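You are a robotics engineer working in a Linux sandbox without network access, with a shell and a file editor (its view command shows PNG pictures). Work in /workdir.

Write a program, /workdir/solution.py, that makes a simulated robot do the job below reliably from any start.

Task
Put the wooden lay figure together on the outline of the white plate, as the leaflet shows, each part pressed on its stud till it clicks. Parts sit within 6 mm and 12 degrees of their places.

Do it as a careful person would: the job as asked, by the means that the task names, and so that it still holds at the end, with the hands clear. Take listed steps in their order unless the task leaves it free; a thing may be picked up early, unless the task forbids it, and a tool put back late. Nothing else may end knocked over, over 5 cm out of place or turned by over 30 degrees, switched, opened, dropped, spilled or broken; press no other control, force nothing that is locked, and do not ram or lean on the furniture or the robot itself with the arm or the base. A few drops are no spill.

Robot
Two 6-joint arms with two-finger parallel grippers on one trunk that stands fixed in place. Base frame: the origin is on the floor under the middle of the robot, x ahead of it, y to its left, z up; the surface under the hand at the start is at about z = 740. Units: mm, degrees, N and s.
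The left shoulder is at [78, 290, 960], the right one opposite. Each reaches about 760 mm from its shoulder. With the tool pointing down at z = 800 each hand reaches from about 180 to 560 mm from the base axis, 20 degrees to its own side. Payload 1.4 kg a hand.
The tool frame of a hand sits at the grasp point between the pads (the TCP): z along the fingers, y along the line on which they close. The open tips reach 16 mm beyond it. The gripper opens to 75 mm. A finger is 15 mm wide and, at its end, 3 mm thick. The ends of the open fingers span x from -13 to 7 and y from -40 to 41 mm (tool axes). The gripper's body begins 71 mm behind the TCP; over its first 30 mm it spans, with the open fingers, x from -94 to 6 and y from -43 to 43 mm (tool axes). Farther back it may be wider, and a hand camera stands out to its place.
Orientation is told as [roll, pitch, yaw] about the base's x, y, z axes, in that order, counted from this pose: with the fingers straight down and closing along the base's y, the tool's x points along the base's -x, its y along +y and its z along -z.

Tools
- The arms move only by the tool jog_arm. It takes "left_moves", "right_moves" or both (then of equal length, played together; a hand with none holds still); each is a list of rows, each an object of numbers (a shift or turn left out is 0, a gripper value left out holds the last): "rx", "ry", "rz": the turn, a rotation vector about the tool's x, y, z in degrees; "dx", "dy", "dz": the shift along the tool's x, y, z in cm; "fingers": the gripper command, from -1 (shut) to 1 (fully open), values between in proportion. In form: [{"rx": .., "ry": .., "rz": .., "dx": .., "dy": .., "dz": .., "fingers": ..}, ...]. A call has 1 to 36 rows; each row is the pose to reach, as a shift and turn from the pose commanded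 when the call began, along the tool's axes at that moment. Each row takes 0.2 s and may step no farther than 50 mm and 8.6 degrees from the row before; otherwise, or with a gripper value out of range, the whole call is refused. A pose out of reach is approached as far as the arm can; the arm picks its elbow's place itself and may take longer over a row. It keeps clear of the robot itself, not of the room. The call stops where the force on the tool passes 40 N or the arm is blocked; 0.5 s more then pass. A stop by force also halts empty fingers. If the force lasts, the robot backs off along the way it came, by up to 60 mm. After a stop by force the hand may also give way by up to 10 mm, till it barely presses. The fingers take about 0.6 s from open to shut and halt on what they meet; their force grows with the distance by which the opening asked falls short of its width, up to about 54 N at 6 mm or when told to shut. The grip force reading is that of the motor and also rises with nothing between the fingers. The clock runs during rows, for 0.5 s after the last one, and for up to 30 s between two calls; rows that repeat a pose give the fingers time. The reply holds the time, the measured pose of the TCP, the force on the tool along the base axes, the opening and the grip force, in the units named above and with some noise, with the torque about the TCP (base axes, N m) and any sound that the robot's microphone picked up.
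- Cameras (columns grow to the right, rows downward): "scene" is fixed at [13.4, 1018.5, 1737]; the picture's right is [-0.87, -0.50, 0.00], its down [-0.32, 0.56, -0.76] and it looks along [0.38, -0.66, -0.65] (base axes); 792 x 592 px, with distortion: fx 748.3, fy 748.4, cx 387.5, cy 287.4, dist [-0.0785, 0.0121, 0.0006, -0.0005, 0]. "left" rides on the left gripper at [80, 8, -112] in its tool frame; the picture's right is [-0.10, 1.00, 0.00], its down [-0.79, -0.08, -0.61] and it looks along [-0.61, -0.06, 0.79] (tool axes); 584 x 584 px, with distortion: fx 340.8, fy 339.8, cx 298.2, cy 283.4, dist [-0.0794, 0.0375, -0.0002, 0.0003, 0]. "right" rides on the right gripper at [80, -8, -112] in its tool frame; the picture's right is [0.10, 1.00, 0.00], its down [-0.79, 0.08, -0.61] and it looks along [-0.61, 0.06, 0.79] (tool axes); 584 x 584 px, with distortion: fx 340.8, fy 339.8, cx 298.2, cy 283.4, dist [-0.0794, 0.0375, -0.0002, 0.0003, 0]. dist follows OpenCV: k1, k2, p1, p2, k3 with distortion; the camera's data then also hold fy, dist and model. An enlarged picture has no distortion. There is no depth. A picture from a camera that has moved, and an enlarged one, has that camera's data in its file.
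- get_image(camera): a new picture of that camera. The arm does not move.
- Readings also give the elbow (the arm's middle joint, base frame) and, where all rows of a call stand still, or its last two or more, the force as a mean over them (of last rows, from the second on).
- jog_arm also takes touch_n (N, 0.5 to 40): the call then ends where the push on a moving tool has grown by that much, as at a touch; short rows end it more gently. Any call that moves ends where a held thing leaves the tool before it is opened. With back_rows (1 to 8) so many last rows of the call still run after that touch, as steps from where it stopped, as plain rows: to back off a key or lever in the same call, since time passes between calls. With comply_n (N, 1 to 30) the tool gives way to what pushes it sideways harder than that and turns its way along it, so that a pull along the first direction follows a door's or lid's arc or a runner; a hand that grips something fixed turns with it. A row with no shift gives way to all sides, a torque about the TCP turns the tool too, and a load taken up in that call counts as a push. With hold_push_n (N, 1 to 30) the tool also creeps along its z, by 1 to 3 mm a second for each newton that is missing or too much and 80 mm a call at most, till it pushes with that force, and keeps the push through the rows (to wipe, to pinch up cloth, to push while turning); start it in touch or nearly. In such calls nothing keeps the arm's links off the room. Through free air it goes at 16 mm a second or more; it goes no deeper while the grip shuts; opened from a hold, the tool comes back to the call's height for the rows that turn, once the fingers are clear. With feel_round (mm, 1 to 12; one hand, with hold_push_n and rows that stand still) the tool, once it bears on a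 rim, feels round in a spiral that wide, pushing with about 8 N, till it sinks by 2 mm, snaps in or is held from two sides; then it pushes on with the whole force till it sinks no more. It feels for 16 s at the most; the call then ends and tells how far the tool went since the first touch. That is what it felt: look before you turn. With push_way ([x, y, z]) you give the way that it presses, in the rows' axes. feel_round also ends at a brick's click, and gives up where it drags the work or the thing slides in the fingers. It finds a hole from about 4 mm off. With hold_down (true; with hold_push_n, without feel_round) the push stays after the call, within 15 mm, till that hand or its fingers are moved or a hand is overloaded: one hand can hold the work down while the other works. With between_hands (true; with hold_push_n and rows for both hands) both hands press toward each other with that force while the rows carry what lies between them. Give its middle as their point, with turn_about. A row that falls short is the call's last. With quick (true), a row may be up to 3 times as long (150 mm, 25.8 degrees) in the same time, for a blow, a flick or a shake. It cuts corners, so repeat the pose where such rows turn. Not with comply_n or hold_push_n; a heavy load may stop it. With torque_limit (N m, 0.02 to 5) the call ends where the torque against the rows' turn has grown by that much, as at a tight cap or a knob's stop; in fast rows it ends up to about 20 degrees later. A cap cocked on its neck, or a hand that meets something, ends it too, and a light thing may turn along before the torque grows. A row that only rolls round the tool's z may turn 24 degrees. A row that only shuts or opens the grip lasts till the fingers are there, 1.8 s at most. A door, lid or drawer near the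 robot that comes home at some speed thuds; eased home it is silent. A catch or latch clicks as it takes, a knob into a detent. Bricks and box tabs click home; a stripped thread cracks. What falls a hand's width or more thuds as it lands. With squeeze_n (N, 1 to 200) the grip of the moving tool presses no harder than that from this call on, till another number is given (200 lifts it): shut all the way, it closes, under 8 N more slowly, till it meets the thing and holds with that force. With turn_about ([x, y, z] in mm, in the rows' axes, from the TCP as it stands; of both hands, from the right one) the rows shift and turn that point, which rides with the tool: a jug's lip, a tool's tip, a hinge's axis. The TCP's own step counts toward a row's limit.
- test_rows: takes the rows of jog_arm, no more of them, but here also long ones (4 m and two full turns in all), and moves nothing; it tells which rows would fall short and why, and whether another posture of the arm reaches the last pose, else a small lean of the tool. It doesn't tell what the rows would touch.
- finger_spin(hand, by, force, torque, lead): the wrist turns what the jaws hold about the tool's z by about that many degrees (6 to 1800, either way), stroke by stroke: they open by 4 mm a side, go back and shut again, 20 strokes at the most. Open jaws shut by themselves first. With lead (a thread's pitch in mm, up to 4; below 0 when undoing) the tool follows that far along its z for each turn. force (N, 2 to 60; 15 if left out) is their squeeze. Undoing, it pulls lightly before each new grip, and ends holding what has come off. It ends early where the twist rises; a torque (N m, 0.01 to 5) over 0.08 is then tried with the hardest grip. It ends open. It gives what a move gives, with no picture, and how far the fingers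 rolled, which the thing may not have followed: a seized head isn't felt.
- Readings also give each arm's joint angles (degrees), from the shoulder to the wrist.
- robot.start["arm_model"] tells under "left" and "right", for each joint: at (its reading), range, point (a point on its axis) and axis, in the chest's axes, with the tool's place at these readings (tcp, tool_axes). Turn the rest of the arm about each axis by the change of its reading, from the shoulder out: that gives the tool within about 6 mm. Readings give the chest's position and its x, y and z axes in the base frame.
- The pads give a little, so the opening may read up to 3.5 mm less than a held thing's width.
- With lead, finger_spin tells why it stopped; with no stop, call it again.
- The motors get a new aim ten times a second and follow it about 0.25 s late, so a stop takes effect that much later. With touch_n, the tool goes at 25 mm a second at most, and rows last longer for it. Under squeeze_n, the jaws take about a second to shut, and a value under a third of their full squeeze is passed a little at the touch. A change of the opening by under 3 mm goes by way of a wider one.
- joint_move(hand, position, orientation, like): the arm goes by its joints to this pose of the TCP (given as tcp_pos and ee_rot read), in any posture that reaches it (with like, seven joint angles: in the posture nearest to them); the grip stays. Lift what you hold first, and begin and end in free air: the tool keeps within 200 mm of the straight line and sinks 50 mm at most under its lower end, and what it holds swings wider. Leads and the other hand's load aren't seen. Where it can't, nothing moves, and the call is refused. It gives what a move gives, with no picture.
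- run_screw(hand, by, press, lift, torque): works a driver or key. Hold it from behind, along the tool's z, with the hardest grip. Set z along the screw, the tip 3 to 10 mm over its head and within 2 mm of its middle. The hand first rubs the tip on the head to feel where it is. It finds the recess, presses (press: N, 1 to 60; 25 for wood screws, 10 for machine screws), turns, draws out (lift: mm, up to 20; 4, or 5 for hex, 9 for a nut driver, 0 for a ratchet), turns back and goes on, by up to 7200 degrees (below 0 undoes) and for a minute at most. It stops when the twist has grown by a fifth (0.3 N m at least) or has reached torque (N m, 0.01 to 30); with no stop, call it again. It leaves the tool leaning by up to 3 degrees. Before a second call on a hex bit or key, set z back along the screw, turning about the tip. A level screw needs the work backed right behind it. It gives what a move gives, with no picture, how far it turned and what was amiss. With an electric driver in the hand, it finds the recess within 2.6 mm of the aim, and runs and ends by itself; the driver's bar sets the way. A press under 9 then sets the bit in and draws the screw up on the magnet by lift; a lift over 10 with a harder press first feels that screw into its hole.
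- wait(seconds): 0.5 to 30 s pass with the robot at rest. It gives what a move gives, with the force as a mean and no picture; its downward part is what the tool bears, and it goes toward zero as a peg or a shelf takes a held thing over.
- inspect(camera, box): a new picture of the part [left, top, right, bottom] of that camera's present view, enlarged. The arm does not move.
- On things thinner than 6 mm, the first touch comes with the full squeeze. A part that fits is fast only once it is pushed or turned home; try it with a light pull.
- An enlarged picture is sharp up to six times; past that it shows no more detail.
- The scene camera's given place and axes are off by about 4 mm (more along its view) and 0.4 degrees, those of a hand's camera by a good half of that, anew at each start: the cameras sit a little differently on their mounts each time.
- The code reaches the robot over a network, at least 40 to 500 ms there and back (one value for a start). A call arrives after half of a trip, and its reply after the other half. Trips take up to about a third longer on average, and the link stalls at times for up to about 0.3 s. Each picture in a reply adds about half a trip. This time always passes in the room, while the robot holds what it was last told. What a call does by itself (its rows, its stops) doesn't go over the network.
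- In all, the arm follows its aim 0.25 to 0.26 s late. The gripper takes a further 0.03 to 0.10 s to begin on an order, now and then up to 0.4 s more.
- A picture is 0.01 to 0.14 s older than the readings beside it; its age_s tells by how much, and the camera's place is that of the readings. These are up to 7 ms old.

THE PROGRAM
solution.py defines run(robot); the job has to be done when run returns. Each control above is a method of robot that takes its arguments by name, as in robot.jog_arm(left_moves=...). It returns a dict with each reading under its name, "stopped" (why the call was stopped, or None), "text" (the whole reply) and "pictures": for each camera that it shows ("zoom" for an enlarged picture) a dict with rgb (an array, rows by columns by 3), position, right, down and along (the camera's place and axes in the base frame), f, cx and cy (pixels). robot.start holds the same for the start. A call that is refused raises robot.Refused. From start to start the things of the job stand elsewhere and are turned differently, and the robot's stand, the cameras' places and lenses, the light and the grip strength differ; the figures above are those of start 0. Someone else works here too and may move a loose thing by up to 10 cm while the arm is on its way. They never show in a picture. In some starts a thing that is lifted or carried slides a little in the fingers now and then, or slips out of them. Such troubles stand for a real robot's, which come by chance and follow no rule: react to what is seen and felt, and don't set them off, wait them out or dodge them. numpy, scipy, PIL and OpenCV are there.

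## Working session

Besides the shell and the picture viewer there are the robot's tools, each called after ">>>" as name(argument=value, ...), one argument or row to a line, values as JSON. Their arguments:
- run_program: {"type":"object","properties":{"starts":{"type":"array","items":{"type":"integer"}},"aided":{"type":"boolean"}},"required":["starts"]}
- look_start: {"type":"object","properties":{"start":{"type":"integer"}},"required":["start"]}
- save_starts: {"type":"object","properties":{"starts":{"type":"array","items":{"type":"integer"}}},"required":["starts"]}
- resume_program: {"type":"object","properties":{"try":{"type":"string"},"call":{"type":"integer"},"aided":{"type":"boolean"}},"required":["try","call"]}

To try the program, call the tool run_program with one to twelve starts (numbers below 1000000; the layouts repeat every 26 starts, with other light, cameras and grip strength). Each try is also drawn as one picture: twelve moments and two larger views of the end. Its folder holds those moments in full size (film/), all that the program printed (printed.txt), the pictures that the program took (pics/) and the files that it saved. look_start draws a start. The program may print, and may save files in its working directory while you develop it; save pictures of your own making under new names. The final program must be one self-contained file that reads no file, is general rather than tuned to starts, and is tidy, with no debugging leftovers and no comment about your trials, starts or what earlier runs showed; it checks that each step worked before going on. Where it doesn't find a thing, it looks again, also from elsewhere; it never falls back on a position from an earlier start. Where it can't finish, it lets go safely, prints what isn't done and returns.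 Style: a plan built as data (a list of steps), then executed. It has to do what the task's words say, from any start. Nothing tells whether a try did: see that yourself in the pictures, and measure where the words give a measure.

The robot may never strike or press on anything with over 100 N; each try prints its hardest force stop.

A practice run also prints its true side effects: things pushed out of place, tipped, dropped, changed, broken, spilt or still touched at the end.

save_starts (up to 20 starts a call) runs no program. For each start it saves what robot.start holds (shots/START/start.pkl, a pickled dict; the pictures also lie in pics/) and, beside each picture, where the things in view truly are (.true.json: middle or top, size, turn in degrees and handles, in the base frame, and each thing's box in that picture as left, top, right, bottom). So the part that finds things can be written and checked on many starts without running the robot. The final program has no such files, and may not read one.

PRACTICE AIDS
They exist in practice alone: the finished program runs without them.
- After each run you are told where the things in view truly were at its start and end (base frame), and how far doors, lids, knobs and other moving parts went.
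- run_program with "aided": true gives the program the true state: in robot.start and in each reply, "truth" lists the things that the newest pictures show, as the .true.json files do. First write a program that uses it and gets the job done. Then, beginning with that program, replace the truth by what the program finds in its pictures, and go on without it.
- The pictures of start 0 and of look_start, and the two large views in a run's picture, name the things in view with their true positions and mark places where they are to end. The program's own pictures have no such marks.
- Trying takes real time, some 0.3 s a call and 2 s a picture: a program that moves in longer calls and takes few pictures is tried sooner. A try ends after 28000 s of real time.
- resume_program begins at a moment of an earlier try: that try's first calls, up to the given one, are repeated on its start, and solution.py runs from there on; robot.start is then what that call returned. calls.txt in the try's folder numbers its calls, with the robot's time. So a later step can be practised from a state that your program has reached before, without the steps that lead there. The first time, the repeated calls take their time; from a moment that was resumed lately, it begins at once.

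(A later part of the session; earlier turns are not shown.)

```bash
cd /workdir; cat src/d_vision.py src/e_motion.py
```

```text
# -------------------------------------------------------------------------------------- fitting to pictures


WARMTH = np.array([1, .45], np.float32)  # weights of red over green and of green over blue


def camera_pose(picture):
    R = np.array([picture["right"], picture["down"], picture["along"]], float).T
    return pose(Rotation.from_matrix(R).as_matrix(), picture["position"])


@dataclass
class Fit:
    T: np.ndarray
    share: float  # of the contour in sight that lies on an edge of the picture
    seen: float  # length of that contour
    spread: np.ndarray  # covariance of the turn and the shift
    score: float = 0.  # takes in how well the silhouette fits as well


class View:
    """An enlarged (so undistorted) picture and the best known pose of its camera."""

    def __init__(self, picture, T=None):
        self.f, self.centre = picture["f"], np.array([picture["cx"], picture["cy"]])
        self.rgb = np.ascontiguousarray(picture["rgb"])
        self.size = np.array(self.rgb.shape[1::-1])
        self.T = camera_pose(picture) if T is None else T
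        self.blind = []  # shapes and poses, in the camera's frame, that block the view
        self.tone = np.log(self.rgb.astype(np.float32) + 12)
        self.smoothed = {}

    def image(self, blur):
        if blur not in self.smoothed:
            self.smoothed[blur] = cv2.GaussianBlur(np.sqrt(self.rgb.astype(np.float32) + 4), (0, 0), blur)
        return self.smoothed[blur]

    def pixels(self, local):
        return local[..., :2] / np.maximum(local[..., 2:], 1) * self.f + self.centre

    def project(self, points):
        return self.pixels(apply(inv(self.T), points))

    def inside(self, pixels, border=3):
        return ((pixels > border) & (pixels < self.size - 1 - border)).all(-1)

    def on_level(self, pixels, z):
        rays = np.concatenate([(pixels - self.centre) / self.f, np.ones_like(pixels[..., :1])], -1) @ self.T[:3, :3].T
        return self.T[:3, 3] + rays * (z - self.T[2, 3]) / np.minimum(rays[..., 2:], -1e-3)

    def shade(self):
        return self.tone[..., 1]

    def warmth(self):
        return -np.diff(cv2.GaussianBlur(self.tone, (0, 0), .8), axis=2) @ WARMTH

    def painted(self, pieces):
        """The pixels that convex pieces cover."""
        mask = np.zeros(self.rgb.shape[:2], np.uint8)
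        for piece in pieces:
            local = apply(inv(self.T), piece)
            ahead, behind = local[local[:, 2] >= 25], local[local[:, 2] < 25]
            if len(ahead):
                cuts = ahead[:, None] + (behind - ahead[:, None]) * (25 - ahead[:, None, 2:]) / (behind - ahead[:, None])[..., 2:]
                pixels = self.pixels(np.vstack([ahead, cuts.reshape(-1, 3)]))
                cv2.fillConvexPoly(mask, cv2.convexHull(pixels.round().astype(np.int32)), 1)
        return mask > 0

    def blocked(self):
        return self.painted([piece for shape, at in self.blind for piece in shape.pieces(self.T @ at, 2.5)])

    def outline(self, group, T, others=()):
        """What the camera sees of a group of placed shapes at the pose T, in the group's frame."""
        to_camera = inv(self.T) @ T
        eye = inv(to_camera)[:3, 3]
        blockers = [(s, inv(to_camera) @ at, 1.2) for s, at in self.blind] + [(s, inv(T) @ at, .6) for s, at in others]
        found = []
        for shape, at in group:
            middle = apply(to_camera @ at, shape.middle)
            if shape is not PLATE and not self.inside(self.pixels(middle), -self.f * shape.radius / max(middle[2], 1)):
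                continue
            contour = shape.contour(apply(inv(at), eye)).moved(at)
            local = apply(to_camera, contour.points)
            contour = contour[self.inside(self.pixels(local)) & (local[:, 2] > 30) & (local[:, 2] < 4000)]
            for other, where, grow in blockers + [(s, w, .6) for s, w in group if s is not shape]:
                back = inv(where)
                contour = contour[~other.hides(apply(back, contour.points), apply(back, eye), grow)]
            found.append(contour)
        return Contour.joined(found) if found else Contour(np.zeros((0, 3)), np.zeros((0, 3)), np.zeros(0), np.zeros(0))

    def profiles(self, contour, T, reach):
        """Edge strength across each contour point, out to reach pixels to both sides."""
        to_camera = inv(self.T) @ T
        local = apply(to_camera, contour.points)
        normals = unit((contour.normals @ to_camera[:3, :3].T)[:, :2])
        step = .5 if reach <= 4 else 1. if reach <= 12 else 2.
        offsets = np.arange(-reach - 3 * step, reach + 3.1 * step, step)
        places = self.pixels(local)[:, None] + offsets[:, None] * normals[:, None]
        values = cv2.remap(self.image(max(.8, .8 * step)), places.astype(np.float32), None, cv2.INTER_LINEAR,
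                           borderMode=cv2.BORDER_REPLICATE)
        slope = values[:, 4:-2] - values[:, 2:-4]
        strength = np.sqrt((slope ** 2).sum(2))
        kinds = contour.kinds[:, None]
        if reach > 4:
            warmer_inside = slope[..., 2] - slope[..., 0]
            strength = np.where(kinds == RIM, (2 * warmer_inside).clip(0) + .4 * strength, strength)
        grey = values.sum(2)
        line = (grey[:, :-6] + grey[:, 6:] - 2 * grey[:, 3:-3]).clip(0) * .3
        strength = np.where(kinds == LINE, line if reach <= 12 else slope.sum(2).clip(0) * .6, strength)
        return local, normals, offsets[3:-3], strength

    def edges(self, contour, T, reach):
        """For each contour point: the way to the likeliest edge in pixels, and that edge's strength."""
        local, normals, offsets, strength = self.profiles(contour, T, reach)
        peaks = np.zeros_like(strength)
        peaks[:, 1:-1] = strength[:, 1:-1] * (strength[:, 1:-1] >= np.maximum(strength[:, :-2], strength[:, 2:]))
        k = (np.sqrt(peaks) * np.exp(-.5 * (offsets / reach) ** 2)).argmax(1).clip(1, len(offsets) - 2)
        rows = np.arange(len(k))
        a, b, c = strength[rows, k - 1], strength[rows, k], strength[rows, k + 1]
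        way = offsets[k] + (offsets[1] - offsets[0]) * np.clip(.5 * (a - c) / np.minimum(a - 2 * b + c, -1e-6), -.5, .5)
        return local, normals, way, peaks[rows, k]

    def fit(self, group, T, sigma, reaches=(10, 6, 4, 3, 2), pivot=None, others=(), prior=None):
        """Refines the pose of a group.  sigma: how far it may turn and shift from the prior about the pivot."""
        prior = T if prior is None else prior
        pivot = group[0][0].middle if pivot is None else pivot
        stiffness = np.diag(1 / np.square(np.broadcast_to(sigma, 6).astype(float)))
        contour = drawn = None
        for reach in reaches:
            if contour is None or gap(drawn, T)[0] > 1.5 or gap(drawn, T)[1] > 2:
                contour, drawn = self.outline(group, T, others), T
            used = contour if reach <= 4 else contour[contour.kinds != CREASE]
            if len(used.points) < 12:
                return Fit(T, 0, 0, inv(stiffness))
            local, normals, way, strength = self.edges(used, T, reach)
            push = np.c_[normals, -(normals * local[:, :2]).sum(1) / local[:, 2]] * (self.f / local[:, 2:])
            push = push @ self.T[:3, :3].T
            centre = apply(T, pivot)
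            J = np.c_[np.radians(np.cross(apply(T, used.points) - centre, push)), push]
            strayed = np.r_[turn_of(T[:3, :3] @ prior[:3, :3].T), centre - apply(prior, pivot)]
            trust = (strength > .1) * used.lengths * np.where(used.kinds == CREASE, .6, 1) / max(1, reach / 3) ** 2
            change = np.zeros(6)
            for softness in (.6, .4, .25, .25, .25):
                weights = trust / (1 + ((way - J @ change) / (softness * reach)) ** 2)
                information = J.T @ (J * weights[:, None]) + stiffness
                change = np.linalg.solve(information, J.T @ (weights * way) - stiffness @ strayed)
            T = shifted(turned_about(centre, turn(change[:3])), change[3:]) @ T
        good = (np.abs(way - J @ change) < .8) * np.minimum(strength / .5, 1)
        return Fit(T, good @ used.lengths / used.lengths.sum(), used.lengths.sum(), inv(information))

    def slides(self, group, T, reach, others=(), count=3):
        """Poses that shift and roll the group's image, by up to reach pixels, onto the picture's edges."""
        contour = self.outline(group, T, others)
        contour = contour[contour.kinds != CREASE]
        contour = contour[::len(contour.points) // 400 + 1]
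        if len(contour.points) < 12:
            return [T]
        cell = max(2, round(reach / 16))
        small = cv2.resize(self.image(.6 * cell), None, fx=1 / cell, fy=1 / cell, interpolation=cv2.INTER_AREA)
        n = int(reach / cell) + 1
        slopes = np.stack([cv2.Sobel(small, cv2.CV_32F, *d, scale=.25) for d in ((1, 0), (0, 1))], -1)
        cues = np.stack([2 * (slopes[:, :, 2] - slopes[:, :, 0]), slopes.sum(2)])
        cues = np.pad(cues / (norm(cues, axis=-1, keepdims=True) + .5), ((0, 0), (n, n), (n, n), (0, 0)))
        windows = np.lib.stride_tricks.sliding_window_view(cues, (2 * n + 1, 2 * n + 1), (1, 2))
        to_camera = inv(self.T) @ T
        middle = apply(to_camera, contour.points).mean(0)
        tries = []
        for roll in (0, -3, 3) if reach > 25 else (0,):
            for scale in (1, .95, 1.05) if reach > 25 else (1,):
                moved = shifted(pose(turn(roll * unit(middle))), (scale - 1) * middle) @ to_camera
                pixels = self.pixels(apply(moved, contour.points))
                k = self.inside(pixels, cell)
                normals = unit((contour.normals[k] @ moved[:3, :3].T)[:, :2]).astype(np.float32)
                column, row = (pixels[k] / cell).astype(int).T
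                agree = np.einsum("nkij,nk->nij", windows[(contour.kinds[k] != RIM) * 1, row, column], normals)
                either = contour.kinds[k] == BORDER
                agree[either] = np.abs(agree[either])
                score = (agree.clip(0) ** 2).sum(0)
                for _ in range(count):
                    i, j = np.unravel_index(score.argmax(), score.shape)
                    tries.append((score[i, j], np.array([j - n, i - n]) * cell, moved))
                    score[max(i - 3, 0):i + 4, max(j - 3, 0):j + 4] = 0
        best = []
        for _, shift, moved in sorted(tries, key=lambda t: -t[0]):
            if all(norm(shift - other) > 3 * cell for other, _ in best):
                aim = np.r_[middle[:2] / middle[2] + shift / self.f, 1]
                best.append((shift, self.T @ pose(turn_between(unit(middle), unit(aim))) @ moved))
        return [T for _, T in best[:count]]

    def search(self, group, T, sigma, reach, enough=.7, **options):
        """Fits a group that may lie up to reach pixels from where it is expected."""
        best = None
        for start in self.slides(group, T, reach, options.get("others", ())):
            fit = self.fit(group, start, sigma, (16, 12, 8, 6, 4, 3, 2), prior=T, **options)
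            if best is None or fit.share > best.share:
                best = fit
            if best.share > enough:
                break
        return best




# ------------------------------------------------------------------------------------------ moving the arms

WORK_POINT = np.array([480., 0, 800])
TABLE_TOP, BOARD_TOP, PLATE_TOP = 740.0, 749.0, 758.0

# How far an arm's readings may be off: joint offsets, sag under weight, the mounting of the base and of the
# camera, and the play in the joints.
FAULT_SPREAD = np.array([1.2, 1, 1.2, 3, 1.2, 1.5] + [.2] * 6 + [1, 1, 1, 8, 8, 6] + [.3, .3, .3, 1.5, 1.5, 1.5] + [.1] * 6)
FAULT_SLOTS, PLATE_SLOTS = {"left": slice(0, 30), "right": slice(30, 60)}, slice(60, 63)

RUN_UP = [(0, 8), (5, 10), (5, 10), (2.5, 7), (0, 5), (0, 3.5), (0, 2), (0, 1), (0, .4), (0, 0)]  # aside and up, row by row


def steps(start, end, pace):
    """Poses up to the end that lie one row apart."""
    distance, angle = gap(start, end)
    n = int(max(distance / pace, angle / 8)) + 1
    return [blend(start, end, (i + 1) / n) for i in range(n)]


def level_pose(x, y, z, angle):
    return pose(turn(np.multiply.outer(angle, Z)), np.stack(np.broadcast_arrays(x, y, z), -1))


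def joint_axes(hand, q):
    """A point on each joint's axis, and the axis."""
    s = SIDE[hand]
    R = turn(-s * q[0] * Z)
    points, axes = [np.array([60., 300 * s, 960])], [-s * Z]
    p = points[0] + 20 * R[:, 0]
    for angle, length in ((q[1], UPPER_ARM), (q[2] - ELBOW_OFFSET, FOREARM), (q[3] + ELBOW_OFFSET, WRIST_LINK)):
        points.append(p), axes.append(R[:, 1])
        R = R @ turn(angle * Y)
        p = p + length * R[:, 2]
    return np.array(points + [p, p]), np.array(axes + [-s * R[:, 0], -s * R @ turn(-s * (q[4] - 90) * X)[:, 2]])


def twists(points, axes, at):
    """Turn and shift of the point at, for one degree about each axis."""
    return np.c_[axes, np.radians(np.cross(axes, at - points))].T


def twisted(T, twist):
    return pose(turn(twist[:3]) @ T[:3, :3], T[:3, 3] + twist[3:])


def twist_between(A, B):
    return np.r_[turn_of(B[:3, :3] @ A[:3, :3].T), B[:3, 3] - A[:3, 3]]


class Belief:
    """A Kalman filter for the faults of both arms' readings and for where the plate lies."""

    def __init__(self):
        self.state, self.spread = np.zeros(63), np.diag(np.r_[FAULT_SPREAD, FAULT_SPREAD, 0, 0, 0] ** 2)
        self.state[[9, 10, 39, 40]] = .55  # the elbow and the wrist sag

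    @property
    def plate(self):
        x, y, angle = self.state[PLATE_SLOTS]
        return level_pose(x, y, PLATE_TOP, angle)

    def place_plate(self, T, doubt=0.):
        self.state[PLATE_SLOTS] = *T[:2, 3], heading(T)
        self.spread[PLATE_SLOTS, PLATE_SLOTS] += np.diag([doubt, doubt, doubt / 3]) ** 2

    def learn(self, H, miss, noise):
        gain = self.spread @ H.T @ inv(H @ self.spread @ H.T + noise)
        self.state += gain @ miss
        self.spread = self.spread - gain @ H @ self.spread
        self.spread = (self.spread + self.spread.T) / 2


class Arm:
    """One arm, moved in true poses as far as its fault is known."""

    def __init__(self, robot, hand, belief, sounds):
        self.robot, self.hand, self.belief, self.sounds, self.slots = robot, hand, belief, sounds, FAULT_SLOTS[hand]
        usual = pose(DOWN, WORK_POINT + [0, 150 * SIDE[hand], 0])
        self.usual = twists(*joint_axes(hand, joints_for(hand, usual)[0]), usual[:3, 3])
        self.usual[:3] = 0
        self.joints = np.zeros(6)
        self.take(robot.start)
        picture = robot.start["pictures"][hand]
        self.mount = self.camera = inv(self.read) @ camera_pose(picture)  # as it is given, and as it is found
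        self.lens = picture["f"], np.array([picture["cx"], picture["cy"]]), picture["rgb"].shape[1]

    def effects(self, read):
        """How each entry of the fault turns and shifts the tool."""
        points, axes = joint_axes(self.hand, joints_for(self.hand, read)[0])
        tcp = read[:3, 3]
        joints = twists(points, axes, tcp)
        load = (np.cross(tcp - 110 * read[:3, 2] - points, -Z) * axes).sum(1) / 100
        base = np.c_[twists(WORK_POINT, np.eye(3), tcp), np.eye(6)[:, 3:]]
        return np.c_[joints - self.usual, joints * load, base, np.kron(np.eye(2), read[:3, :3]), joints]

    @property
    def tool(self):
        return twisted(self.read, self.effects(self.read) @ self.belief.state[self.slots])

    def reading_for(self, true):
        read = true
        for _ in range(3):
            read = twisted(true, -self.effects(read) @ self.belief.state[self.slots])
        return read

    def slack(self, T):
        """How far true poses are from the arm's limits, in degrees of a joint or their like."""
        fault = self.belief.state[self.slots]
        base = shifted(turned_about(WORK_POINT, turn(fault[12:15])), fault[15:18] - self.usual[3:] @ fault[:6])
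        q, stretch = joints_for(self.hand, inv(base) @ T)
        q = q - fault[:6]
        return np.minimum(np.minimum(q - JOINT_RANGE[:, 0], JOINT_RANGE[:, 1] - q).min(-1), (FULL_STRETCH - stretch) * .7)

    def sight_plate(self, fit):
        """Learns from the plate's pose as it shows from the tool's believed pose; the fit's pivot is the TCP."""
        tool, plate = self.tool, self.belief.plate
        H = np.zeros((6, 63))
        H[:, self.slots] = self.effects(self.read)
        H[:, PLATE_SLOTS] = -np.c_[np.eye(6)[:, 3:5], twists(plate[:3, 3], Z[None], tool[:3, 3])]
        noise = 9 * fit.spread + np.diag([.01, .01, .01, .03, .03, .03]) ** 2
        self.belief.learn(H, twist_between(tool, plate @ inv(fit.T) @ tool), noise)

    def take(self, reply):
        self.reply, self.read, self.width = reply, read_tool(reply, self.hand), reply[self.hand + "_width"]
        self.force = np.array(reply[self.hand + "_wrist_force"])
        self.listen(reply)
        joints, belief = joints_for(self.hand, self.read)[0], self.belief
        kept, renewed = np.ones(63), np.zeros(63)
        kept[self.slots][24:] = np.exp(-np.abs(joints - self.joints) / 1.5)
        renewed[self.slots] = FAULT_SPREAD ** 2 * (1 - kept[self.slots] ** 2)
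        belief.state *= kept
        belief.spread = belief.spread * np.outer(kept, kept) + np.diag(renewed)
        self.joints = joints
        return reply

    def listen(self, reply):
        for line in reply["text"].splitlines():
            if line.startswith("heard"):
                self.sounds += re.findall(r"snap|pop|thud", line)

    @staticmethod
    def rows(start, path):
        values = [np.r_[turn_of(step[:3, :3]), step[:3, 3] / 10].round(4) for step in inv(start) @ np.array(path)]
        return [dict(zip(("rx", "ry", "rz", "dx", "dy", "dz"), row.tolist())) for row in values]

    def jog(self, path, opening=None, after=0, **options):
        """Runs through read poses that lie one row apart, the fingers moving after so many; tells whether it came through.

        Where the arm falls short, its command is taken back to where it has got to.
        """
        for first in range(0, len(path), 36):
            rows = self.rows(path[first - 1] if first else self.read, path[first:first + 36])
            for row in rows[max(after - first, 0):] if opening is not None else ():
                row["fingers"] = float(np.clip(opening / FULL_OPENING * 2 - 1, -1, 1))
            reply = self.take(self.robot.jog_arm(**{self.hand + "_moves": rows}, **options))
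            if reply["stopped"]:
                return False
            last = path[first:first + 36][-1]
            if "out of reach" in reply["text"] and (gap(last, self.read)[0] > 12 or gap(last, self.read)[1] > 6):
                self.take(self.robot.jog_arm(**{self.hand + "_moves": self.rows(last, steps(last, self.read, 40)[:36])}))
                return False
        return True

    def line(self, *targets, pace=35., **options):
        """Moves straight through true poses, at most pace mm to a row."""
        path = [self.read]
        for target in targets:
            path += steps(path[-1], self.reading_for(target), pace)
        return self.jog(path[1:], **options)

    def nudge(self, by, pace=20., **options):
        return self.jog(steps(self.read, shifted(self.read, by), pace), **options)

    def settle(self, target, within, point=(0, 0, 0), tries=4):
        """Comes down on a pose in free air till a point of the tool is close enough to its place there.

        Every try ends with the same slow run-up, so that the joints' friction leaves the same error each time.
        """
        aside = SIDE[self.hand] * unit(np.cross(self.read[:3, 3] - [60, 300 * SIDE[self.hand], 0], Z))
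        for left in range(tries, -1, -1):
            miss, skew = apply(target, point) - apply(self.tool, point), turn_of(target[:3, :3] @ self.tool[:3, :3].T)
            if norm(miss[:2]) < within and abs(miss[2]) < max(1.5 * within, 1.2) and norm(skew) < 1.3:
                return True
            goal = turned_about(apply(self.read, point), turn(.8 * skew * (norm(skew) > .8))) @ self.read
            run_up = [shifted(goal, miss * (.9 if norm(miss) > 2 else .7) + out * aside + up * Z) for out, up in RUN_UP]
            if not left or not self.jog(steps(self.read, run_up[0], 30) + run_up[1:]):
                return False

    def grip(self, opening, **options):
        return self.jog([self.read] * 2, opening, **options)

    def swing(self, start, end):
        """True poses from start to end with all joints turning evenly."""
        a, b = joints_for(self.hand, start)[0], joints_for(self.hand, end)[0]
        fine = [tool_for(self.hand, a + (b - a) * i / 12) for i in range(13)]
        n = int(12 * (np.array([gap(*pair) for pair in zip(fine, fine[1:])]) / [42, 7.4]).max()) + 1
        return [tool_for(self.hand, a + (b - a) * i / n) for i in range(1, n)] + [end]

    def viewpoint(self, target, distance, facing=None, row=125):
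        """A pose in reach from which the target shows above the fingers, as steeply as may be."""
        f, centre, _ = self.lens
        ray = self.camera[:3, :3] @ unit([0, (row - centre[1]) / f, 1])
        bearing = np.degrees(np.arctan2(target[1] - 300 * SIDE[self.hand], target[0] - 60))
        facing = bearing if facing is None else facing
        yaw, lean = (a.ravel() for a in np.meshgrid(facing + np.arange(-60, 61, 10), np.arange(-10, 61, 5)))
        R = turn(np.outer(yaw, Z)) @ turn(np.outer(-lean, Y)) @ DOWN
        poses = pose(R, target - R @ (distance * ray + self.camera[:3, 3]))
        low = apply(poses, gripper_points(FULL_OPENING))[..., 2].min(-1) < PLATE_TOP + 45
        cost = np.abs(lean + 5) + .5 * np.abs(yaw - facing) + 5 * (14 - self.slack(poses)).clip(0) + 999 * low
        return poses[cost.argmin()]

    def look(self, box=None):
        box = (0, 0, self.lens[2], self.lens[2]) if box is None else box
        reply = self.robot.inspect(camera=self.hand, box=[int(b) for b in box])
        self.listen(reply)
        picture = reply["pictures"]["zoom"]
        self.read = camera_pose(picture) @ inv(self.mount)
        view = View(picture, self.tool @ self.camera)
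        view.blind = [(gripper_shape(round(self.width)), inv(self.camera))]
        return view

    def look_at(self, points, margin=12):
        """An enlarged picture that takes in the points."""
        f, centre, size = self.lens
        local = apply(inv(self.tool @ self.camera), points)
        rays = local[:, :2] / np.maximum(local[:, 2:], 20)
        pixels = rays * (1 - .06 * (rays ** 2).sum(1, keepdims=True).clip(0, 2)) * f + centre
        half = np.clip(np.ptp(pixels, axis=0).max() / 2 + margin, size / 12, size / 2)
        middle = np.clip((pixels.min(0) + pixels.max(0)) / 2, half, size - half)
        return self.look([*(middle - half), *(middle + half)])

    def find_fingers(self):
        """Corrects the camera's place on the gripper by where the fingertips show."""
        size, tips = self.lens[2], finger_tips(self.width)
        view = self.look(np.array([.24, .22, .78, .76]) * size)
        view.T, view.blind = self.mount, []
        starts = [pose(p=depth * unit(FINGER_TIP * Z - self.mount[:3, 3])) for depth in (0, -4, 4)]
        fits = [view.fit([(tips, HERE)], T, (.2, .2, .2, 3, 3, 3), (20, 16, 12, 8, 6, 4, 3, 2, 2), prior=HERE) for T in starts]
        fit = max(fits, key=lambda f: f.share)
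        if fit.share > .65:
            self.camera = inv(fit.T) @ self.mount
        return fit.share > .65
```

```bash
cd /workdir; cat src/f_plate.py src/g_sight.py
```

```text
# ------------------------------------------------------------------------------------------ finding the plate


def plate_guesses(view, count=3):
    """Likely poses of the plate: its printed figure is matched to the picture as seen from above."""
    cell, origin = 4., np.array([150., -550])
    grid = np.stack(np.meshgrid(np.arange(200), np.arange(275)), -1) * cell + origin
    pixels = view.project(np.concatenate([grid, np.full((275, 200, 1), PLATE_TOP)], -1))
    grey = cv2.remap(view.image(1.).min(2), pixels.astype(np.float32), None, cv2.INTER_LINEAR)
    white = np.percentile(grey[view.inside(pixels)], 98)
    above = np.clip((grey / white - .6) / .35, 0, 1).astype(np.float32)

    def bands(picture):
        return cv2.GaussianBlur(picture, (0, 0), 1) - .85 * cv2.GaussianBlur(picture, (0, 0), 4)

    above, guesses = cv2.copyMakeBorder(bands(above), *[70] * 4, cv2.BORDER_CONSTANT), []
    for angle in range(-180, 180, 3):
        drawing = np.zeros((141, 141), np.float32)
        for figure, shade in [(np.c_[PLATE_CORNERS, np.zeros(4)], 1.)] + [(f, .6) for f in PLATE.figures]:
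            corners = (figure @ turn(Z * angle).T)[:, :2] / cell + 70
            cv2.fillPoly(drawing, [(corners * 16).astype(np.int32)], shade, shift=4)
        _, score, _, at = cv2.minMaxLoc(cv2.matchTemplate(above, bands(drawing), cv2.TM_CCORR))
        guesses.append((score, level_pose(*(origin + cell * np.array(at)), PLATE_TOP, angle)))
    best = []
    for _, T in sorted(guesses, key=lambda g: -g[0]):
        if all(gap(T, other)[0] > 20 or gap(T, other)[1] > 8 for other in best):
            best.append(T)
    return best[:count]


def fit_plate(views, sigma):
    fits = [view.fit([(PLATE, HERE)], T, sigma, (8, 6, 4, 3, 2, 2))
            for view in views for T in plate_guesses(view)]
    return max(fits, key=lambda fit: fit.share)


def disc(radius):
    span = np.arange(-int(radius), int(radius) + 1)
    return (np.hypot(*np.meshgrid(span, span)) <= radius + .45).astype(np.uint8)


def from_above(view, picture, points):
    """The picture's values at a grid of points; not a number where the camera can't see them."""
    local = apply(inv(view.T), points)
    pixels = view.pixels(local).astype(np.float32)
    values = cv2.remap(np.where(view.blocked(), np.nan, picture).astype(np.float32), pixels, None, cv2.INTER_LINEAR)
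    return np.where(view.inside(pixels) & (local[..., 2] > 30), values, np.nan)


class Bench:
    """The board that the plate lies on and the table's near edge, in the frame of the plate as it lay at first."""

    def __init__(self, views, plate):
        self.frame = plate
        xs, ys = np.arange(-760, 760, 2.), np.arange(-480, 300, 2.)

        def step(cue, z, axis, band, allowed, rising):
            """Where the cue changes most along one axis, taken over a band of the other."""
            layers = np.array([from_above(view, cue(view), self.grid(xs, ys, z)) for view in views])
            layers, places = (layers[:, band], xs) if axis == 0 else (np.swapaxes(layers, 1, 2)[:, band], ys)
            steps = np.ma.masked_invalid(layers[..., 2:] - layers[..., :-2]).reshape(-1, len(places) - 2) * rising
            evidence = steps.clip(-.1, .1).filled(0).sum(0) / (steps.count(0) + 30)
            return places[1:-1][np.where(allowed[1:-1], evidence, -1).argmax()]

        (x0, y0), (x1, y1) = PLATE_CORNERS[0], PLATE_CORNERS[2]
        abreast = (ys > y0 - 60) & (ys < y1 - 10)
        left = step(View.shade, BOARD_TOP, 0, abreast, xs < x0 - 20, -1)
        right = step(View.shade, BOARD_TOP, 0, abreast, xs > x1 + 20, 1)
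        width = (xs > left) & (xs < right)
        front = step(View.shade, TABLE_TOP, 1, width, ys < y0 - 15, -1)
        back = step(View.shade, BOARD_TOP, 1, width & ((xs < x0 - 15) | (xs > x1 + 15)), (ys > y1 - 10) & (ys < y1 + 100), 1)
        self.low, self.high = np.array([left, front]), np.array([right, back])
        self.edge = step(View.warmth, TABLE_TOP, 1, width, ys < front - 14, -1)

    def grid(self, xs, ys, z):
        return apply(self.frame, np.stack(np.broadcast_arrays(xs, ys[:, None], z - PLATE_TOP), -1))

    def outside(self, points, plate):
        """How far the points lie outside the board, and outside the plate (below 0: inside)."""
        boxes = (self.frame, self.low, self.high), (plate, PLATE_CORNERS[0], PLATE_CORNERS[2])
        plans = [(apply(inv(T), points)[..., :2], low, high) for T, low, high in boxes]
        return [np.maximum(low - xy, xy - high).max(-1) for xy, low, high in plans]

    def level(self, points, plate):
        off_board, off_plate = self.outside(points, plate)
        return np.where(off_plate < 0, PLATE_TOP, np.where(off_board < 0, BOARD_TOP, TABLE_TOP))

    def flat_under(self, points, plate, margin):
        """Whether all the points stand over one level, clear of its edges."""
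        sides = [(d.max(-1) < -margin, d.min(-1) > margin) for d in self.outside(points, plate)]
        return sides[1][0] | sides[1][1] & (sides[0][0] | sides[0][1])

    def rested(self, part, T, plate):
        corners = apply(T, part.corners)
        return shifted(T, Z * (self.level(corners, plate) - corners[:, 2]).max())

    def clutter(self, view, plate):
        """The pixels that may be of wood without being a part: the floor and the sides of board and plate."""
        far = [[x, y, TABLE_TOP - PLATE_TOP] for x in (-1500, 1500) for y in (self.edge + 2, self.edge - 900)]
        pieces = [apply(self.frame, far)]
        for T, low, high, top in ((self.frame, self.low, self.high, -9), (plate, PLATE_CORNERS[0], PLATE_CORNERS[2], 0)):
            corners = np.array([low, [high[0], low[1]], high, [low[0], high[1]]])
            for a, b in zip(corners, np.roll(corners, -1, 0)):
                out = np.cross([*unit(b - a), 0], Z)[:2]
                if (apply(inv(T), view.T[:3, 3])[:2] - a) @ out > 0:
                    pieces.append(apply(T, prism([a - 2 * out, a + 2 * out, b - 2 * out, b + 2 * out], top - 9, top)))
        return view.painted(pieces)


# ------------------------------------------------------------------------------------------ finding the parts

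WARM = .13  # wood and the bag are warmer in colour than table, board and plate by more than this
UPRIGHT = [(0, 0)]
ASKEW = [(28, 0), (-28, 0), (0, 20), (0, -20), (90, 0), (-90, 0), (140, 0), (-140, 0), (180, 0)]  # roll and pitch


def unexplained(view, bench, plate, known, split=False):
    """The middles of warm patches of a part's size that none of the known things accounts for."""
    xs, ys = np.arange(bench.low[0] - 260, bench.high[0] + 260, 1.5), np.arange(bench.edge - 15, bench.high[1] + 130, 1.5)
    grid = bench.grid(xs, ys, BOARD_TOP + 6)
    taken = bench.clutter(view, plate) | view.painted([p for shape, T in known for p in shape.pieces(T, 3)])
    warmth = from_above(view, np.where(taken, np.nan, view.warmth()), grid)
    if np.isnan(warmth).all():
        return []
    warm = (warmth - np.nanpercentile(warmth, 40) > WARM).astype(np.uint8)
    warm = cv2.morphologyEx(cv2.morphologyEx(warm, cv2.MORPH_CLOSE, disc(2)), cv2.MORPH_OPEN, disc(1))
    warm = cv2.morphologyEx(warm | cv2.morphologyEx(warm, cv2.MORPH_CLOSE, disc(7)) & np.isnan(warmth), cv2.MORPH_OPEN, disc(2))
    if split:
        bulk = cv2.dilate(cv2.morphologyEx(warm, cv2.MORPH_OPEN, disc(12)), disc(2))
        warm = cv2.morphologyEx(warm & ~bulk, cv2.MORPH_OPEN, disc(3))
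    count, labels, stats, middles = cv2.connectedComponentsWithStats(warm)
    return [grid[int(middles[i, 1]), int(middles[i, 0])] for i in range(1, count)
            if 110 < stats[i, 4] * 1.5 ** 2 < 7500 and stats[i, 2:4].max() * 1.5 < 190]


class Patch:
    """A warm patch in an enlarged picture, at about a pixel to the mm, and the parts that it could be."""

    def __init__(self, view, spot, bench, plate, known):
        self.view, self.bench, self.plate, self.known = view, bench, plate, known
        self.scale = apply(inv(view.T), spot)[2] / view.f
        vague = bench.clutter(view, plate) | view.blocked() | view.painted([p for s, T in known for p in s.pieces(T, 1)])
        chroma = self.shrunk(-np.diff(view.tone, axis=2))
        self.vague = self.shrunk(vague.astype(np.float32)) > .3
        if not self.vague.all():
            chroma -= np.percentile(chroma[~self.vague], 35, axis=0)
        warm = (chroma @ WARMTH > WARM) & ~self.vague
        warm = cv2.morphologyEx(warm.astype(np.uint8), cv2.MORPH_CLOSE, disc(2))
        warm = cv2.morphologyEx(warm, cv2.MORPH_OPEN, disc(2))
        bridged = warm | (cv2.morphologyEx(warm, cv2.MORPH_CLOSE, disc(8)) & self.vague)
        count, labels = cv2.connectedComponents(bridged)
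        rows, columns = np.nonzero(warm)
        away = norm(np.c_[columns, rows] - view.project(spot) * self.scale, axis=1)
        self.area = 0
        if (away < 30).any():
            votes = np.bincount(labels[rows, columns], np.exp(-away / 8), count)
            self.own = (labels == votes.argmax()) & (away.min() < 30) & (bridged > 0)
            self.own &= norm(np.stack(np.indices(warm.shape)[::-1], -1) - view.project(spot) * self.scale, axis=-1) < 75
            self.area = self.own.sum()
            self.image = np.where(self.own, 1, np.where(self.vague, .35, 0)).astype(np.float32)
            self.points = view.on_level(np.argwhere(self.own)[:, ::-1] / self.scale, spot[2])
            red, yellow = np.median(chroma[self.own & (warm > 0)], axis=0)
            hue = np.degrees(np.arctan2(yellow, red))
            self.colours = [c for c, fits in (("red", red > .55), ("dark", hue < 46 and red < .7), ("pale", hue > 38)) if fits]
            self.spot = spot if self.area > 3500 else self.points.mean(0)

    def shrunk(self, picture):
        return cv2.resize(picture, None, fx=self.scale, fy=self.scale, interpolation=cv2.INTER_AREA)

    def match(self, part, T, slide=14):
        """How well the part's silhouette fits the patch, and its pose where it fits best."""
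        pixels = [self.view.project(p) * self.scale for p in part.pieces(T)]
        low, high = np.vstack(pixels).min(0).astype(int) - 6, np.vstack(pixels).max(0).astype(int) + 7
        inside = np.zeros((high - low)[::-1], np.uint8)
        for piece in pixels:
            cv2.fillConvexPoly(inside, cv2.convexHull(((piece - low - .5) * 8).astype(np.int32)), 1, shift=3)
        around = cv2.dilate(inside, disc(4)) - inside
        stencil = inside * (1 / inside.sum() + .5 / max(self.area, inside.sum())) - around / around.sum()
        window = cv2.warpAffine(self.image, np.c_[np.eye(2), slide - low], tuple(high - low + 2 * slide), borderValue=.35)
        _, score, _, at = cv2.minMaxLoc(cv2.matchTemplate(window, stencil.astype(np.float32), cv2.TM_CCORR))
        middle = apply(T, part.middle)
        aim = self.view.on_level(self.view.project(middle) + (np.array(at) - slide) / self.scale, middle[2])
        return score / 1.5, shifted(T, aim - middle)

    def placed(self, part, R, middle):
        """The part at rest in this attitude, where the line of sight to that middle puts it."""
        T = pose(R, middle - R @ part.middle)
        for _ in range(2):
            height = apply(self.bench.rested(part, T, self.plate), part.middle)[2]
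            T = pose(R, self.view.on_level(self.view.project(middle), height) - R @ part.middle)
        return T

    def guesses(self, parts, attitudes):
        spreads, axes = np.linalg.eigh(np.cov(self.points[:, :2].T))
        axis, length = np.degrees(np.arctan2(axes[1, 1], axes[0, 1])), np.ptp(self.points[:, :2] @ axes[:, 1])
        slim = spreads[1] > 2.6 * spreads[0] and self.area < 3500
        angles = axis + (np.add.outer([0, 180], [-12, 0, 12]).ravel() if slim else np.arange(0, 360, 20))
        found = []
        for part in parts:
            if length < 1.5 * part.radius - 22:
                continue
            for roll, pitch in attitudes:
                R = turn(pitch * Y) @ turn(roll * X)
                middle = apply(self.placed(part, R, self.spot), part.middle)
                poses = pose(turn(np.outer(angles, Z)) @ R)
                tries = [self.match(part, shifted(T, middle - apply(T, part.middle))) for T in poses]
                for k in np.argsort([-score for score, _ in tries])[:2]:
                    found.append((tries[k][0], part, tries[k][1], (roll, pitch) == (0, 0)))
        return sorted(found, key=lambda f: -f[0])

    def refined(self, part, T, upright):
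        middle = apply(T, part.middle)
        _, T = max((self.match(part, turned_about(middle, turn(a * Z)) @ T, 4) for a in (-8, -4, 0, 4, 8)), key=lambda m: m[0])
        T = self.placed(part, T[:3, :3], apply(T, part.middle))
        flat = upright and self.bench.flat_under(apply(T, part.corners), self.plate, 2)
        fit = self.view.fit([(part, HERE)], T, (1, 1, 10, 6, 6, 2) if flat else (14, 14, 14, 6, 6, 3),
                            (16, 12, 8, 6, 4, 4, 3, 2, 2), others=self.known)
        fit.score = (fit.share + self.match(part, fit.T, 0)[0]) / 2
        return fit

    def recognise(self, names):
        """The best fit of each likely part."""
        parts = [PARTS[name] for name in names if self.area > 150 and PARTS[name].colour in self.colours]
        fits = {}
        for attitudes, most in ((UPRIGHT, 5), (ASKEW, 9)) if parts else ():
            guesses = self.guesses(parts, attitudes)
            for score, part, T, upright in guesses[:most]:
                if score > max(guesses[0][0] - .15, .4):
                    fit = self.refined(part, T, upright)
                    if part.name not in fits or fit.score > fits[part.name].score:
                        fits[part.name] = fit
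            if any(fit.share > .72 and fit.score > .78 for fit in fits.values()):
                break
        return fits
```

```bash
cd /workdir; cat src/h_grasp.py
```

```text
# ------------------------------------------------------------------------------------------- choosing grasps

ROOMS = np.array([0, 1, 2, 3.5, 5, 8])  # free room round the fingers
ROOM_COST = np.array([np.inf, 6, 2.5, 1, .3, 0])
GAPS = np.array([2.5, 4.5, 8])  # between each finger and the part when the gripper is opened for it
LEANS = np.array([-38, -30, -20, -10, 0, 10, 20, 30, 40, 50])  # about the closing line; above 0 the camera goes down
SEAT_ROLLS = np.array([0, -4, 4, -7, 7])  # an eye still slips over its stud when rolled this much, which adds reach
REGRASP_COST = 7.
OVERTURNED = 42.  # a part that is tilted by more is turned upright by passing it from hand to hand
MEETING_POINT = np.array([370., 0, 900])


class Relief:
    """The heights of things, mm by mm, and how much room points have above them."""

    def __init__(self, low, high, floor):
        self.low = np.array(low)
        self.heights = np.full((np.array(high) - self.low)[::-1], floor, np.float32)

    def cells(self, points):
        columns, rows = np.moveaxis((points[..., :2] - self.low + .5).astype(int), -1, 0)
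        return rows.clip(0, self.heights.shape[0] - 1), columns.clip(0, self.heights.shape[1] - 1)

    def add_slab(self, corners):
        mask = cv2.fillConvexPoly(np.zeros(self.heights.shape, np.uint8), np.c_[self.cells(corners)[::-1]].astype(np.int32), 1)
        np.maximum(self.heights, corners[0, 2], out=self.heights, where=mask > 0)

    def add(self, shape, T):
        points = apply(T, shape.skin)
        np.maximum.at(self.heights, self.cells(points), points[:, 2].astype(np.float32))

    @cached_property
    def widened(self):
        return [cv2.dilate(self.heights, disc(room)) for room in ROOMS[1:]]

    def room(self, points, above=1.2):
        """For each set of points, which of ROOMS is free round all of them."""
        cells = self.cells(points)
        return sum((points[..., 2] - above > heights[cells]).all(-1) for heights in self.widened)


def relief_of(bench, plate, things):
    relief = Relief((100, -950), (1150, 950), TABLE_TOP)

    def slab(T, low, high, z):
        relief.add_slab(apply(T, np.array([[*low, z], [high[0], low[1], z], [*high, z], [low[0], high[1], z]])))

    slab(bench.frame, bench.low, bench.high, BOARD_TOP - PLATE_TOP)
    slab(plate, PLATE_CORNERS[0], PLATE_CORNERS[2], 0)
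    for back in range(0, 100, 20):  # the leaflet stands behind the plate and leans back
        slab(bench.frame, (PLATE_CORNERS[0, 0], bench.high[1] + 18 + back), (PLATE_CORNERS[2, 0], 400), 30 + 2.6 * back)
    for shape, T in things:
        relief.add(shape, T)
    return relief


def pinch(at, yaw, lean):
    """The tool with its lowest tip at the height of a point, and the end of its pads centred on it."""
    R = turn(yaw * Z) @ turn(-lean * Y) @ DOWN
    edges = np.array([[FINGER[0, 1], 0, FINGER[0, 0]], [FINGER[1, 1], 0, FINGER[1, 0]], [FINGER[1, 2], 0, FINGER[1, 0]],
                      [FINGER[0, 2], 0, FINGER[0, 0]]], float)
    rim = along(edges, .5)[0] @ R.T
    end = rim[rim[:, 2] < rim[:, 2].min() + 4.5]
    return pose(R, np.array(at) - [*(end[:, :2].min(0) + end[:, :2].max(0)) / 2, end[:, 2].min()])


@dataclass
class Grasps:
    T: np.ndarray  # the tool in the part's frame
    width: np.ndarray
    cost: np.ndarray
    seat_cost: np.ndarray  # on top of that, for pressing the part on with this grasp
    points: np.ndarray  # of the gripper, for each of GAPS
    room: np.ndarray  # that the part itself leaves, for each of GAPS

    def __getitem__(self, k):
        return Grasps(*(field[k] for field in vars(self).values()))

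    @staticmethod
    def of(shape, rows, T=HERE, floor=0.):
        """Grasps from rows of pose, width and costs, on a shape that lies at the pose T."""
        points = np.array([[apply(row[0], gripper_points(min(round(row[1] + 2 * g, 1), FULL_OPENING))) for g in GAPS]
                           for row in rows], np.float32)
        own = Relief(T[:2, 3].astype(int) - 160, T[:2, 3].astype(int) + 160, floor)
        own.add(shape, T)
        return Grasps(*map(np.array, zip(*rows)), points, own.room(apply(T, points)))

    @staticmethod
    def held(load, shorts):
        """A grasp as it has turned out, with the part let go so much short of its place."""
        grasps = Grasps.of(load.part, [(shifted(load.tool, short * Z), load.width + 1.5, short, load.seat_cost) for short in shorts])
        grasps.room[:] = [2, 3, 3]
        return grasps

    @staticmethod
    def at(shape, sites, T=HERE, floor=0.):
        """The grasps that the shape leaves room for.  A site: point, yaw, width, cost and cost for seating."""
        rows = [(inv(T) @ pinch(at, yaw + flip, lean), width, cost + (lean / 30) ** 2, seat + (max(lean - 15, 0) / 15) ** 2)
                for at, yaw, width, cost, seat in sites for flip in (0, 180) for lean in LEANS]
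        grasps = Grasps.of(shape, rows, T, floor)
        return grasps[grasps.room.max(1) > 0]

    def rate(self, arm, T, relief):
        """The cost of each grasp on the part at the pose T, and the opening to come with."""
        cost, opening = reach_cost(arm.slack(T @ self.T)), np.zeros(len(self.T))
        k = np.flatnonzero(np.isfinite(cost))
        rooms = np.minimum(relief.room(apply(T, self.points[k])), self.room[k])
        cost[k] += ROOM_COST[rooms.max(1)]
        opening[k] = np.minimum(self.width[k] + 2 * GAPS[rooms.argmax(1)], FULL_OPENING)
        return cost, opening

    def rate_seat(self, arm, T, relief):
        """The cost of pressing the part on at the pose T with each grasp, the roll to do it at, and the opening to let go with."""
        seats = np.array([T @ seat_roll(roll) for roll in SEAT_ROLLS])
        tools = seats[:, None] @ self.T
        costs = 2 * reach_cost(np.minimum(arm.slack(tools), arm.slack(shifted(tools, 20 * Z))) - 1) + (SEAT_ROLLS[:, None] / 2.5) ** 2
        best, cost, rooms = costs.argmin(0), costs.min(0) + self.seat_cost, np.zeros((len(self.T), 2), int)
        k = np.flatnonzero(np.isfinite(cost))
        rooms[k] = relief.room(apply(seats[best[k], None], self.points[k, :2]))
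        return cost + .7 * ROOM_COST[rooms[:, 0]], SEAT_ROLLS[best], self.width + 2 * np.where(rooms[:, 1] > 1, GAPS[1], GAPS[0])

    def rate_beside(self, held, width):
        """The cost of each grasp while the other gripper, that wide, holds the part at the pose held."""
        opening = round(width + 2 * GAPS[1])
        coming = np.concatenate([self.points[:, 1], self.points[:, 1] - 15 * self.T[:, None, :3, 2]], 1)
        room = outside_gripper(apply(inv(held), coming), opening)
        for own in np.unique(self.width[room > 2].round()):
            k = np.flatnonzero((self.width.round() == own) & (room > 2))
            room[k] = np.minimum(room[k], outside_gripper(apply(inv(self.T[k]) @ held, gripper_points(opening)), own + 2 * GAPS[1]))
        return np.where(room > 2, self.cost + ROOM_COST[self.room[:, 1]] + (8 - room).clip(0), np.inf)


def seat_roll(roll):
    return turned_about(EYE_BOTTOM * Z, turn(roll * X))


def reach_cost(slack):
    return np.where(slack > 2.5, (17 - slack).clip(0) ** 2 / 25, np.inf)


@lru_cache(maxsize=None)
def grasps_of(part):
    """Where an upright part can be held: across its body, by its eye, a lug or a stud, or lengthwise."""
    never, sites = np.inf, []
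    if part.kind == "pelvis":
        sites += [((6, 0, z), 0, 54, extra, 0) for z, extra in ((3.5, 0), (7, 1))]
    else:
        xs, widths = part.plan[:8:-1].T
        slopes = np.abs(np.gradient(widths, xs))
        for k in {widths[:7].argmax(), *(i for i in (2, 4, 6) if slopes[i] < .22)}:
            width = 2 * np.interp(xs[k] + np.array([-4, 0, 4]), xs, widths).max()
            sites += [((xs[k], 0, z), 0, width, 8 * slopes[k] + extra, xs[k] / 25) for z, extra in ((3, 0), (6, 1.2), (9, 4))]
        sites += [((0, 0, 9.4), yaw, 2 * LUG_RADIUS, 2 + abs(yaw) / 20, .5) for yaw in (-30, -15, 0, 15, 30)]
        far = part.length + LUG_RADIUS * bool(part.studs)
        if far + LUG_RADIUS < 62 and len(part.studs) < 2:
            sites.append((((far - LUG_RADIUS) / 2, 0, 3), 90, far + LUG_RADIUS, 3, never))
    for x, y, _ in part.studs:
        towards = np.degrees(np.arctan2(y, x - part.middle[0]))
        sites += [((x, y, 2.6), towards + yaw, 2 * LUG_RADIUS, 3 + abs(yaw) / 20, never) for yaw in (-30, 0, 30)]
        sites += [((x, y, 9.2), towards + yaw, 2 * STUD_RADIUS, 6, never) for yaw in range(-90, 90, 30)]
    return Grasps.at(part, sites)


def grasps_overturned(part, T):
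    """Grasps from above on a part that lies on its side or its back, across its body, its eye or a lug."""
    points, sites = apply(T, part.skin), []
    floor, first, last = points[:, 2].min(), part.plan[:, 0].min(), part.plan[:, 0].max()
    places = [([x, 0, 8.5], 0) for x in np.linspace(first, last, 7)[2:6]] + [([x, y, 4], 2) for x, y, _ in part.studs]
    places += [([0, 0, 11.5], 2)] * (part.kind != "pelvis")
    ways = [way for way in T[:3, 1:3].T if abs(way[2]) < .8]
    for way in ways[:1] if abs(T[2, 0]) < .3 else ways:
        yaw = np.degrees(np.arctan2(way[1], way[0])) - 90
        for place, cost in places:
            x, y, z = apply(T, place)
            top = points[norm(points[:, :2] - [x, y], axis=1) < 6, 2].max()
            frame = level_pose(x, y, max(floor + 3.5, z - 6, top - 18), yaw)
            local = apply(inv(frame), points)
            across = local[(np.abs(local[:, 0]) < 7) & (local[:, 2] > 0), 1]
            if np.ptp(across) < 64:
                sites.append((apply(frame, Y * (across.min() + across.max()) / 2), yaw, np.ptp(across), cost, np.inf))
    return Grasps.at(part, sites, T, floor)


def apart(arm, tool):
    """Where a hand comes from to meet the other one."""
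    return shifted(tool @ pose(p=-70 * Z), 60 * SIDE[arm.hand] * Y)


def meeting_pose(part, giver, held, taker, grasps):
    """Where the part can best be passed to one of the taker's grasps: the cost, the part's pose and that grasp's index."""
    turns = Rotation.random(1500, random_state=0).as_matrix()
    poses = pose(turns, MEETING_POINT - turns @ part.middle)

    def cost_for(arm, grasp):
        tools = poses @ grasp
        back = apart(arm, tools)
        wrist = SIDE[arm.hand] * apply(tools, [-HAND_OFFSET, 0, -HAND_LENGTH])[:, 1]
        low = apply(tools, gripper_points(FULL_OPENING)[::3])[..., 2].min(1)
        cost = reach_cost(.7 * np.minimum(arm.slack(tools), arm.slack(back))) + (170 - wrist).clip(0) / 40
        return np.where((wrist > 70) & (low > PLATE_TOP + 45), cost, np.inf)

    costs = cost_for(giver, held) + np.array([cost_for(taker, G) + cost for G, cost in zip(grasps.T, grasps.cost)])
    k, i = np.unravel_index(costs.argmin(), costs.shape)
    return costs[k, i], poses[i], k


def free_spots(part, bench, plate, things, keep_free=None):
    """Poses in which the part could lie flat and clear of the rest, and a cost for each.

    With keep_free, a later pose of the plate, they are off the plate and off its way there.
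    """
    taken = Relief((100, -950), (1150, 950), 0)
    for shape, T in [(PLATE, plate)] + things:
        taken.add(shape, T)
    for share in np.linspace(0, 1, 4) if keep_free is not None else ():
        taken.add_slab(apply(blend(plate, keep_free, share), np.c_[PLATE_CORNERS, np.zeros(4)]))
    distance = cv2.distanceTransform((taken.heights == 0).astype(np.uint8), cv2.DIST_L2, 3)
    middles = bench.grid(np.arange(bench.low[0] - 110, bench.high[0] + 110, 21.), np.arange(bench.low[1] + 15, bench.high[1] - 10, 17.),
                         PLATE_TOP).reshape(-1, 3)
    middles = middles[distance[taken.cells(middles)] > 20]
    turns = turn(np.outer(np.arange(0, 360, 22.5), Z))
    poses = pose(turns, middles[:, None] - turns @ (part.middle * [1, 1, 0])).reshape(-1, 4, 4)
    flat = part.corners[:, :2]
    rim = apply(poses, along(np.c_[flat[ConvexHull(flat).vertices[::4]]] @ np.eye(2, 3), 12)[0])
    room = distance[taken.cells(rim)].min(1)
    good = (room > 13) & bench.flat_under(rim, plate, 7) & (apply(inv(bench.frame), rim)[..., 1].min(1) > bench.edge + 45)
    poses[:, 2, 3] = bench.level(rim[:, 0], plate)
    return poses[good], (32 - room[good]).clip(0) / 8


def best_spot(spots, relief, first, second):
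    """The cheapest spot to put a part on with one of the first grasps, for taking it up with one of the second.

    Each of the two is a list of arm, grasps and their costs.  Gives the total cost, the spot, and the first
    grasp as its arm, index and opening.
    """
    poses, bound = spots[0], spots[1].copy()
    for choices in (first, second) if second else (first,):
        bound += np.min([(costs + reach_cost(arm.slack(poses[:, None] @ grasps.T))).min(1) for arm, grasps, costs in choices], axis=0)
    best = np.inf, None, None
    for k in np.argsort(bound)[:120]:
        if bound[k] >= best[0] - .3:
            break
        total, chosen = spots[1][k], []
        for choices in (first, second) if second else (first,):
            rated = [(arm, costs, *grasps.rate(arm, poses[k], relief)) for arm, grasps, costs in choices]
            arm, costs, extra, opening = min(rated, key=lambda r: (r[1] + r[2]).min())
            i = (costs + extra).argmin()
            total += costs[i] + extra[i]
            chosen.append((arm, i, opening[i]))
        if total < best[0]:
            best = total, poses[k], chosen[0]
    return best


def shortlist(arms, grasps, costs, most=36):
    """For each arm that has any, its cheapest grasps with their costs."""
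    picks = [np.argsort(c)[:min(most, np.isfinite(c).sum())] for c in costs]
    return [(arm, grasps[k], c[k]) for arm, c, k in zip(arms, costs, picks) if len(k)]
```

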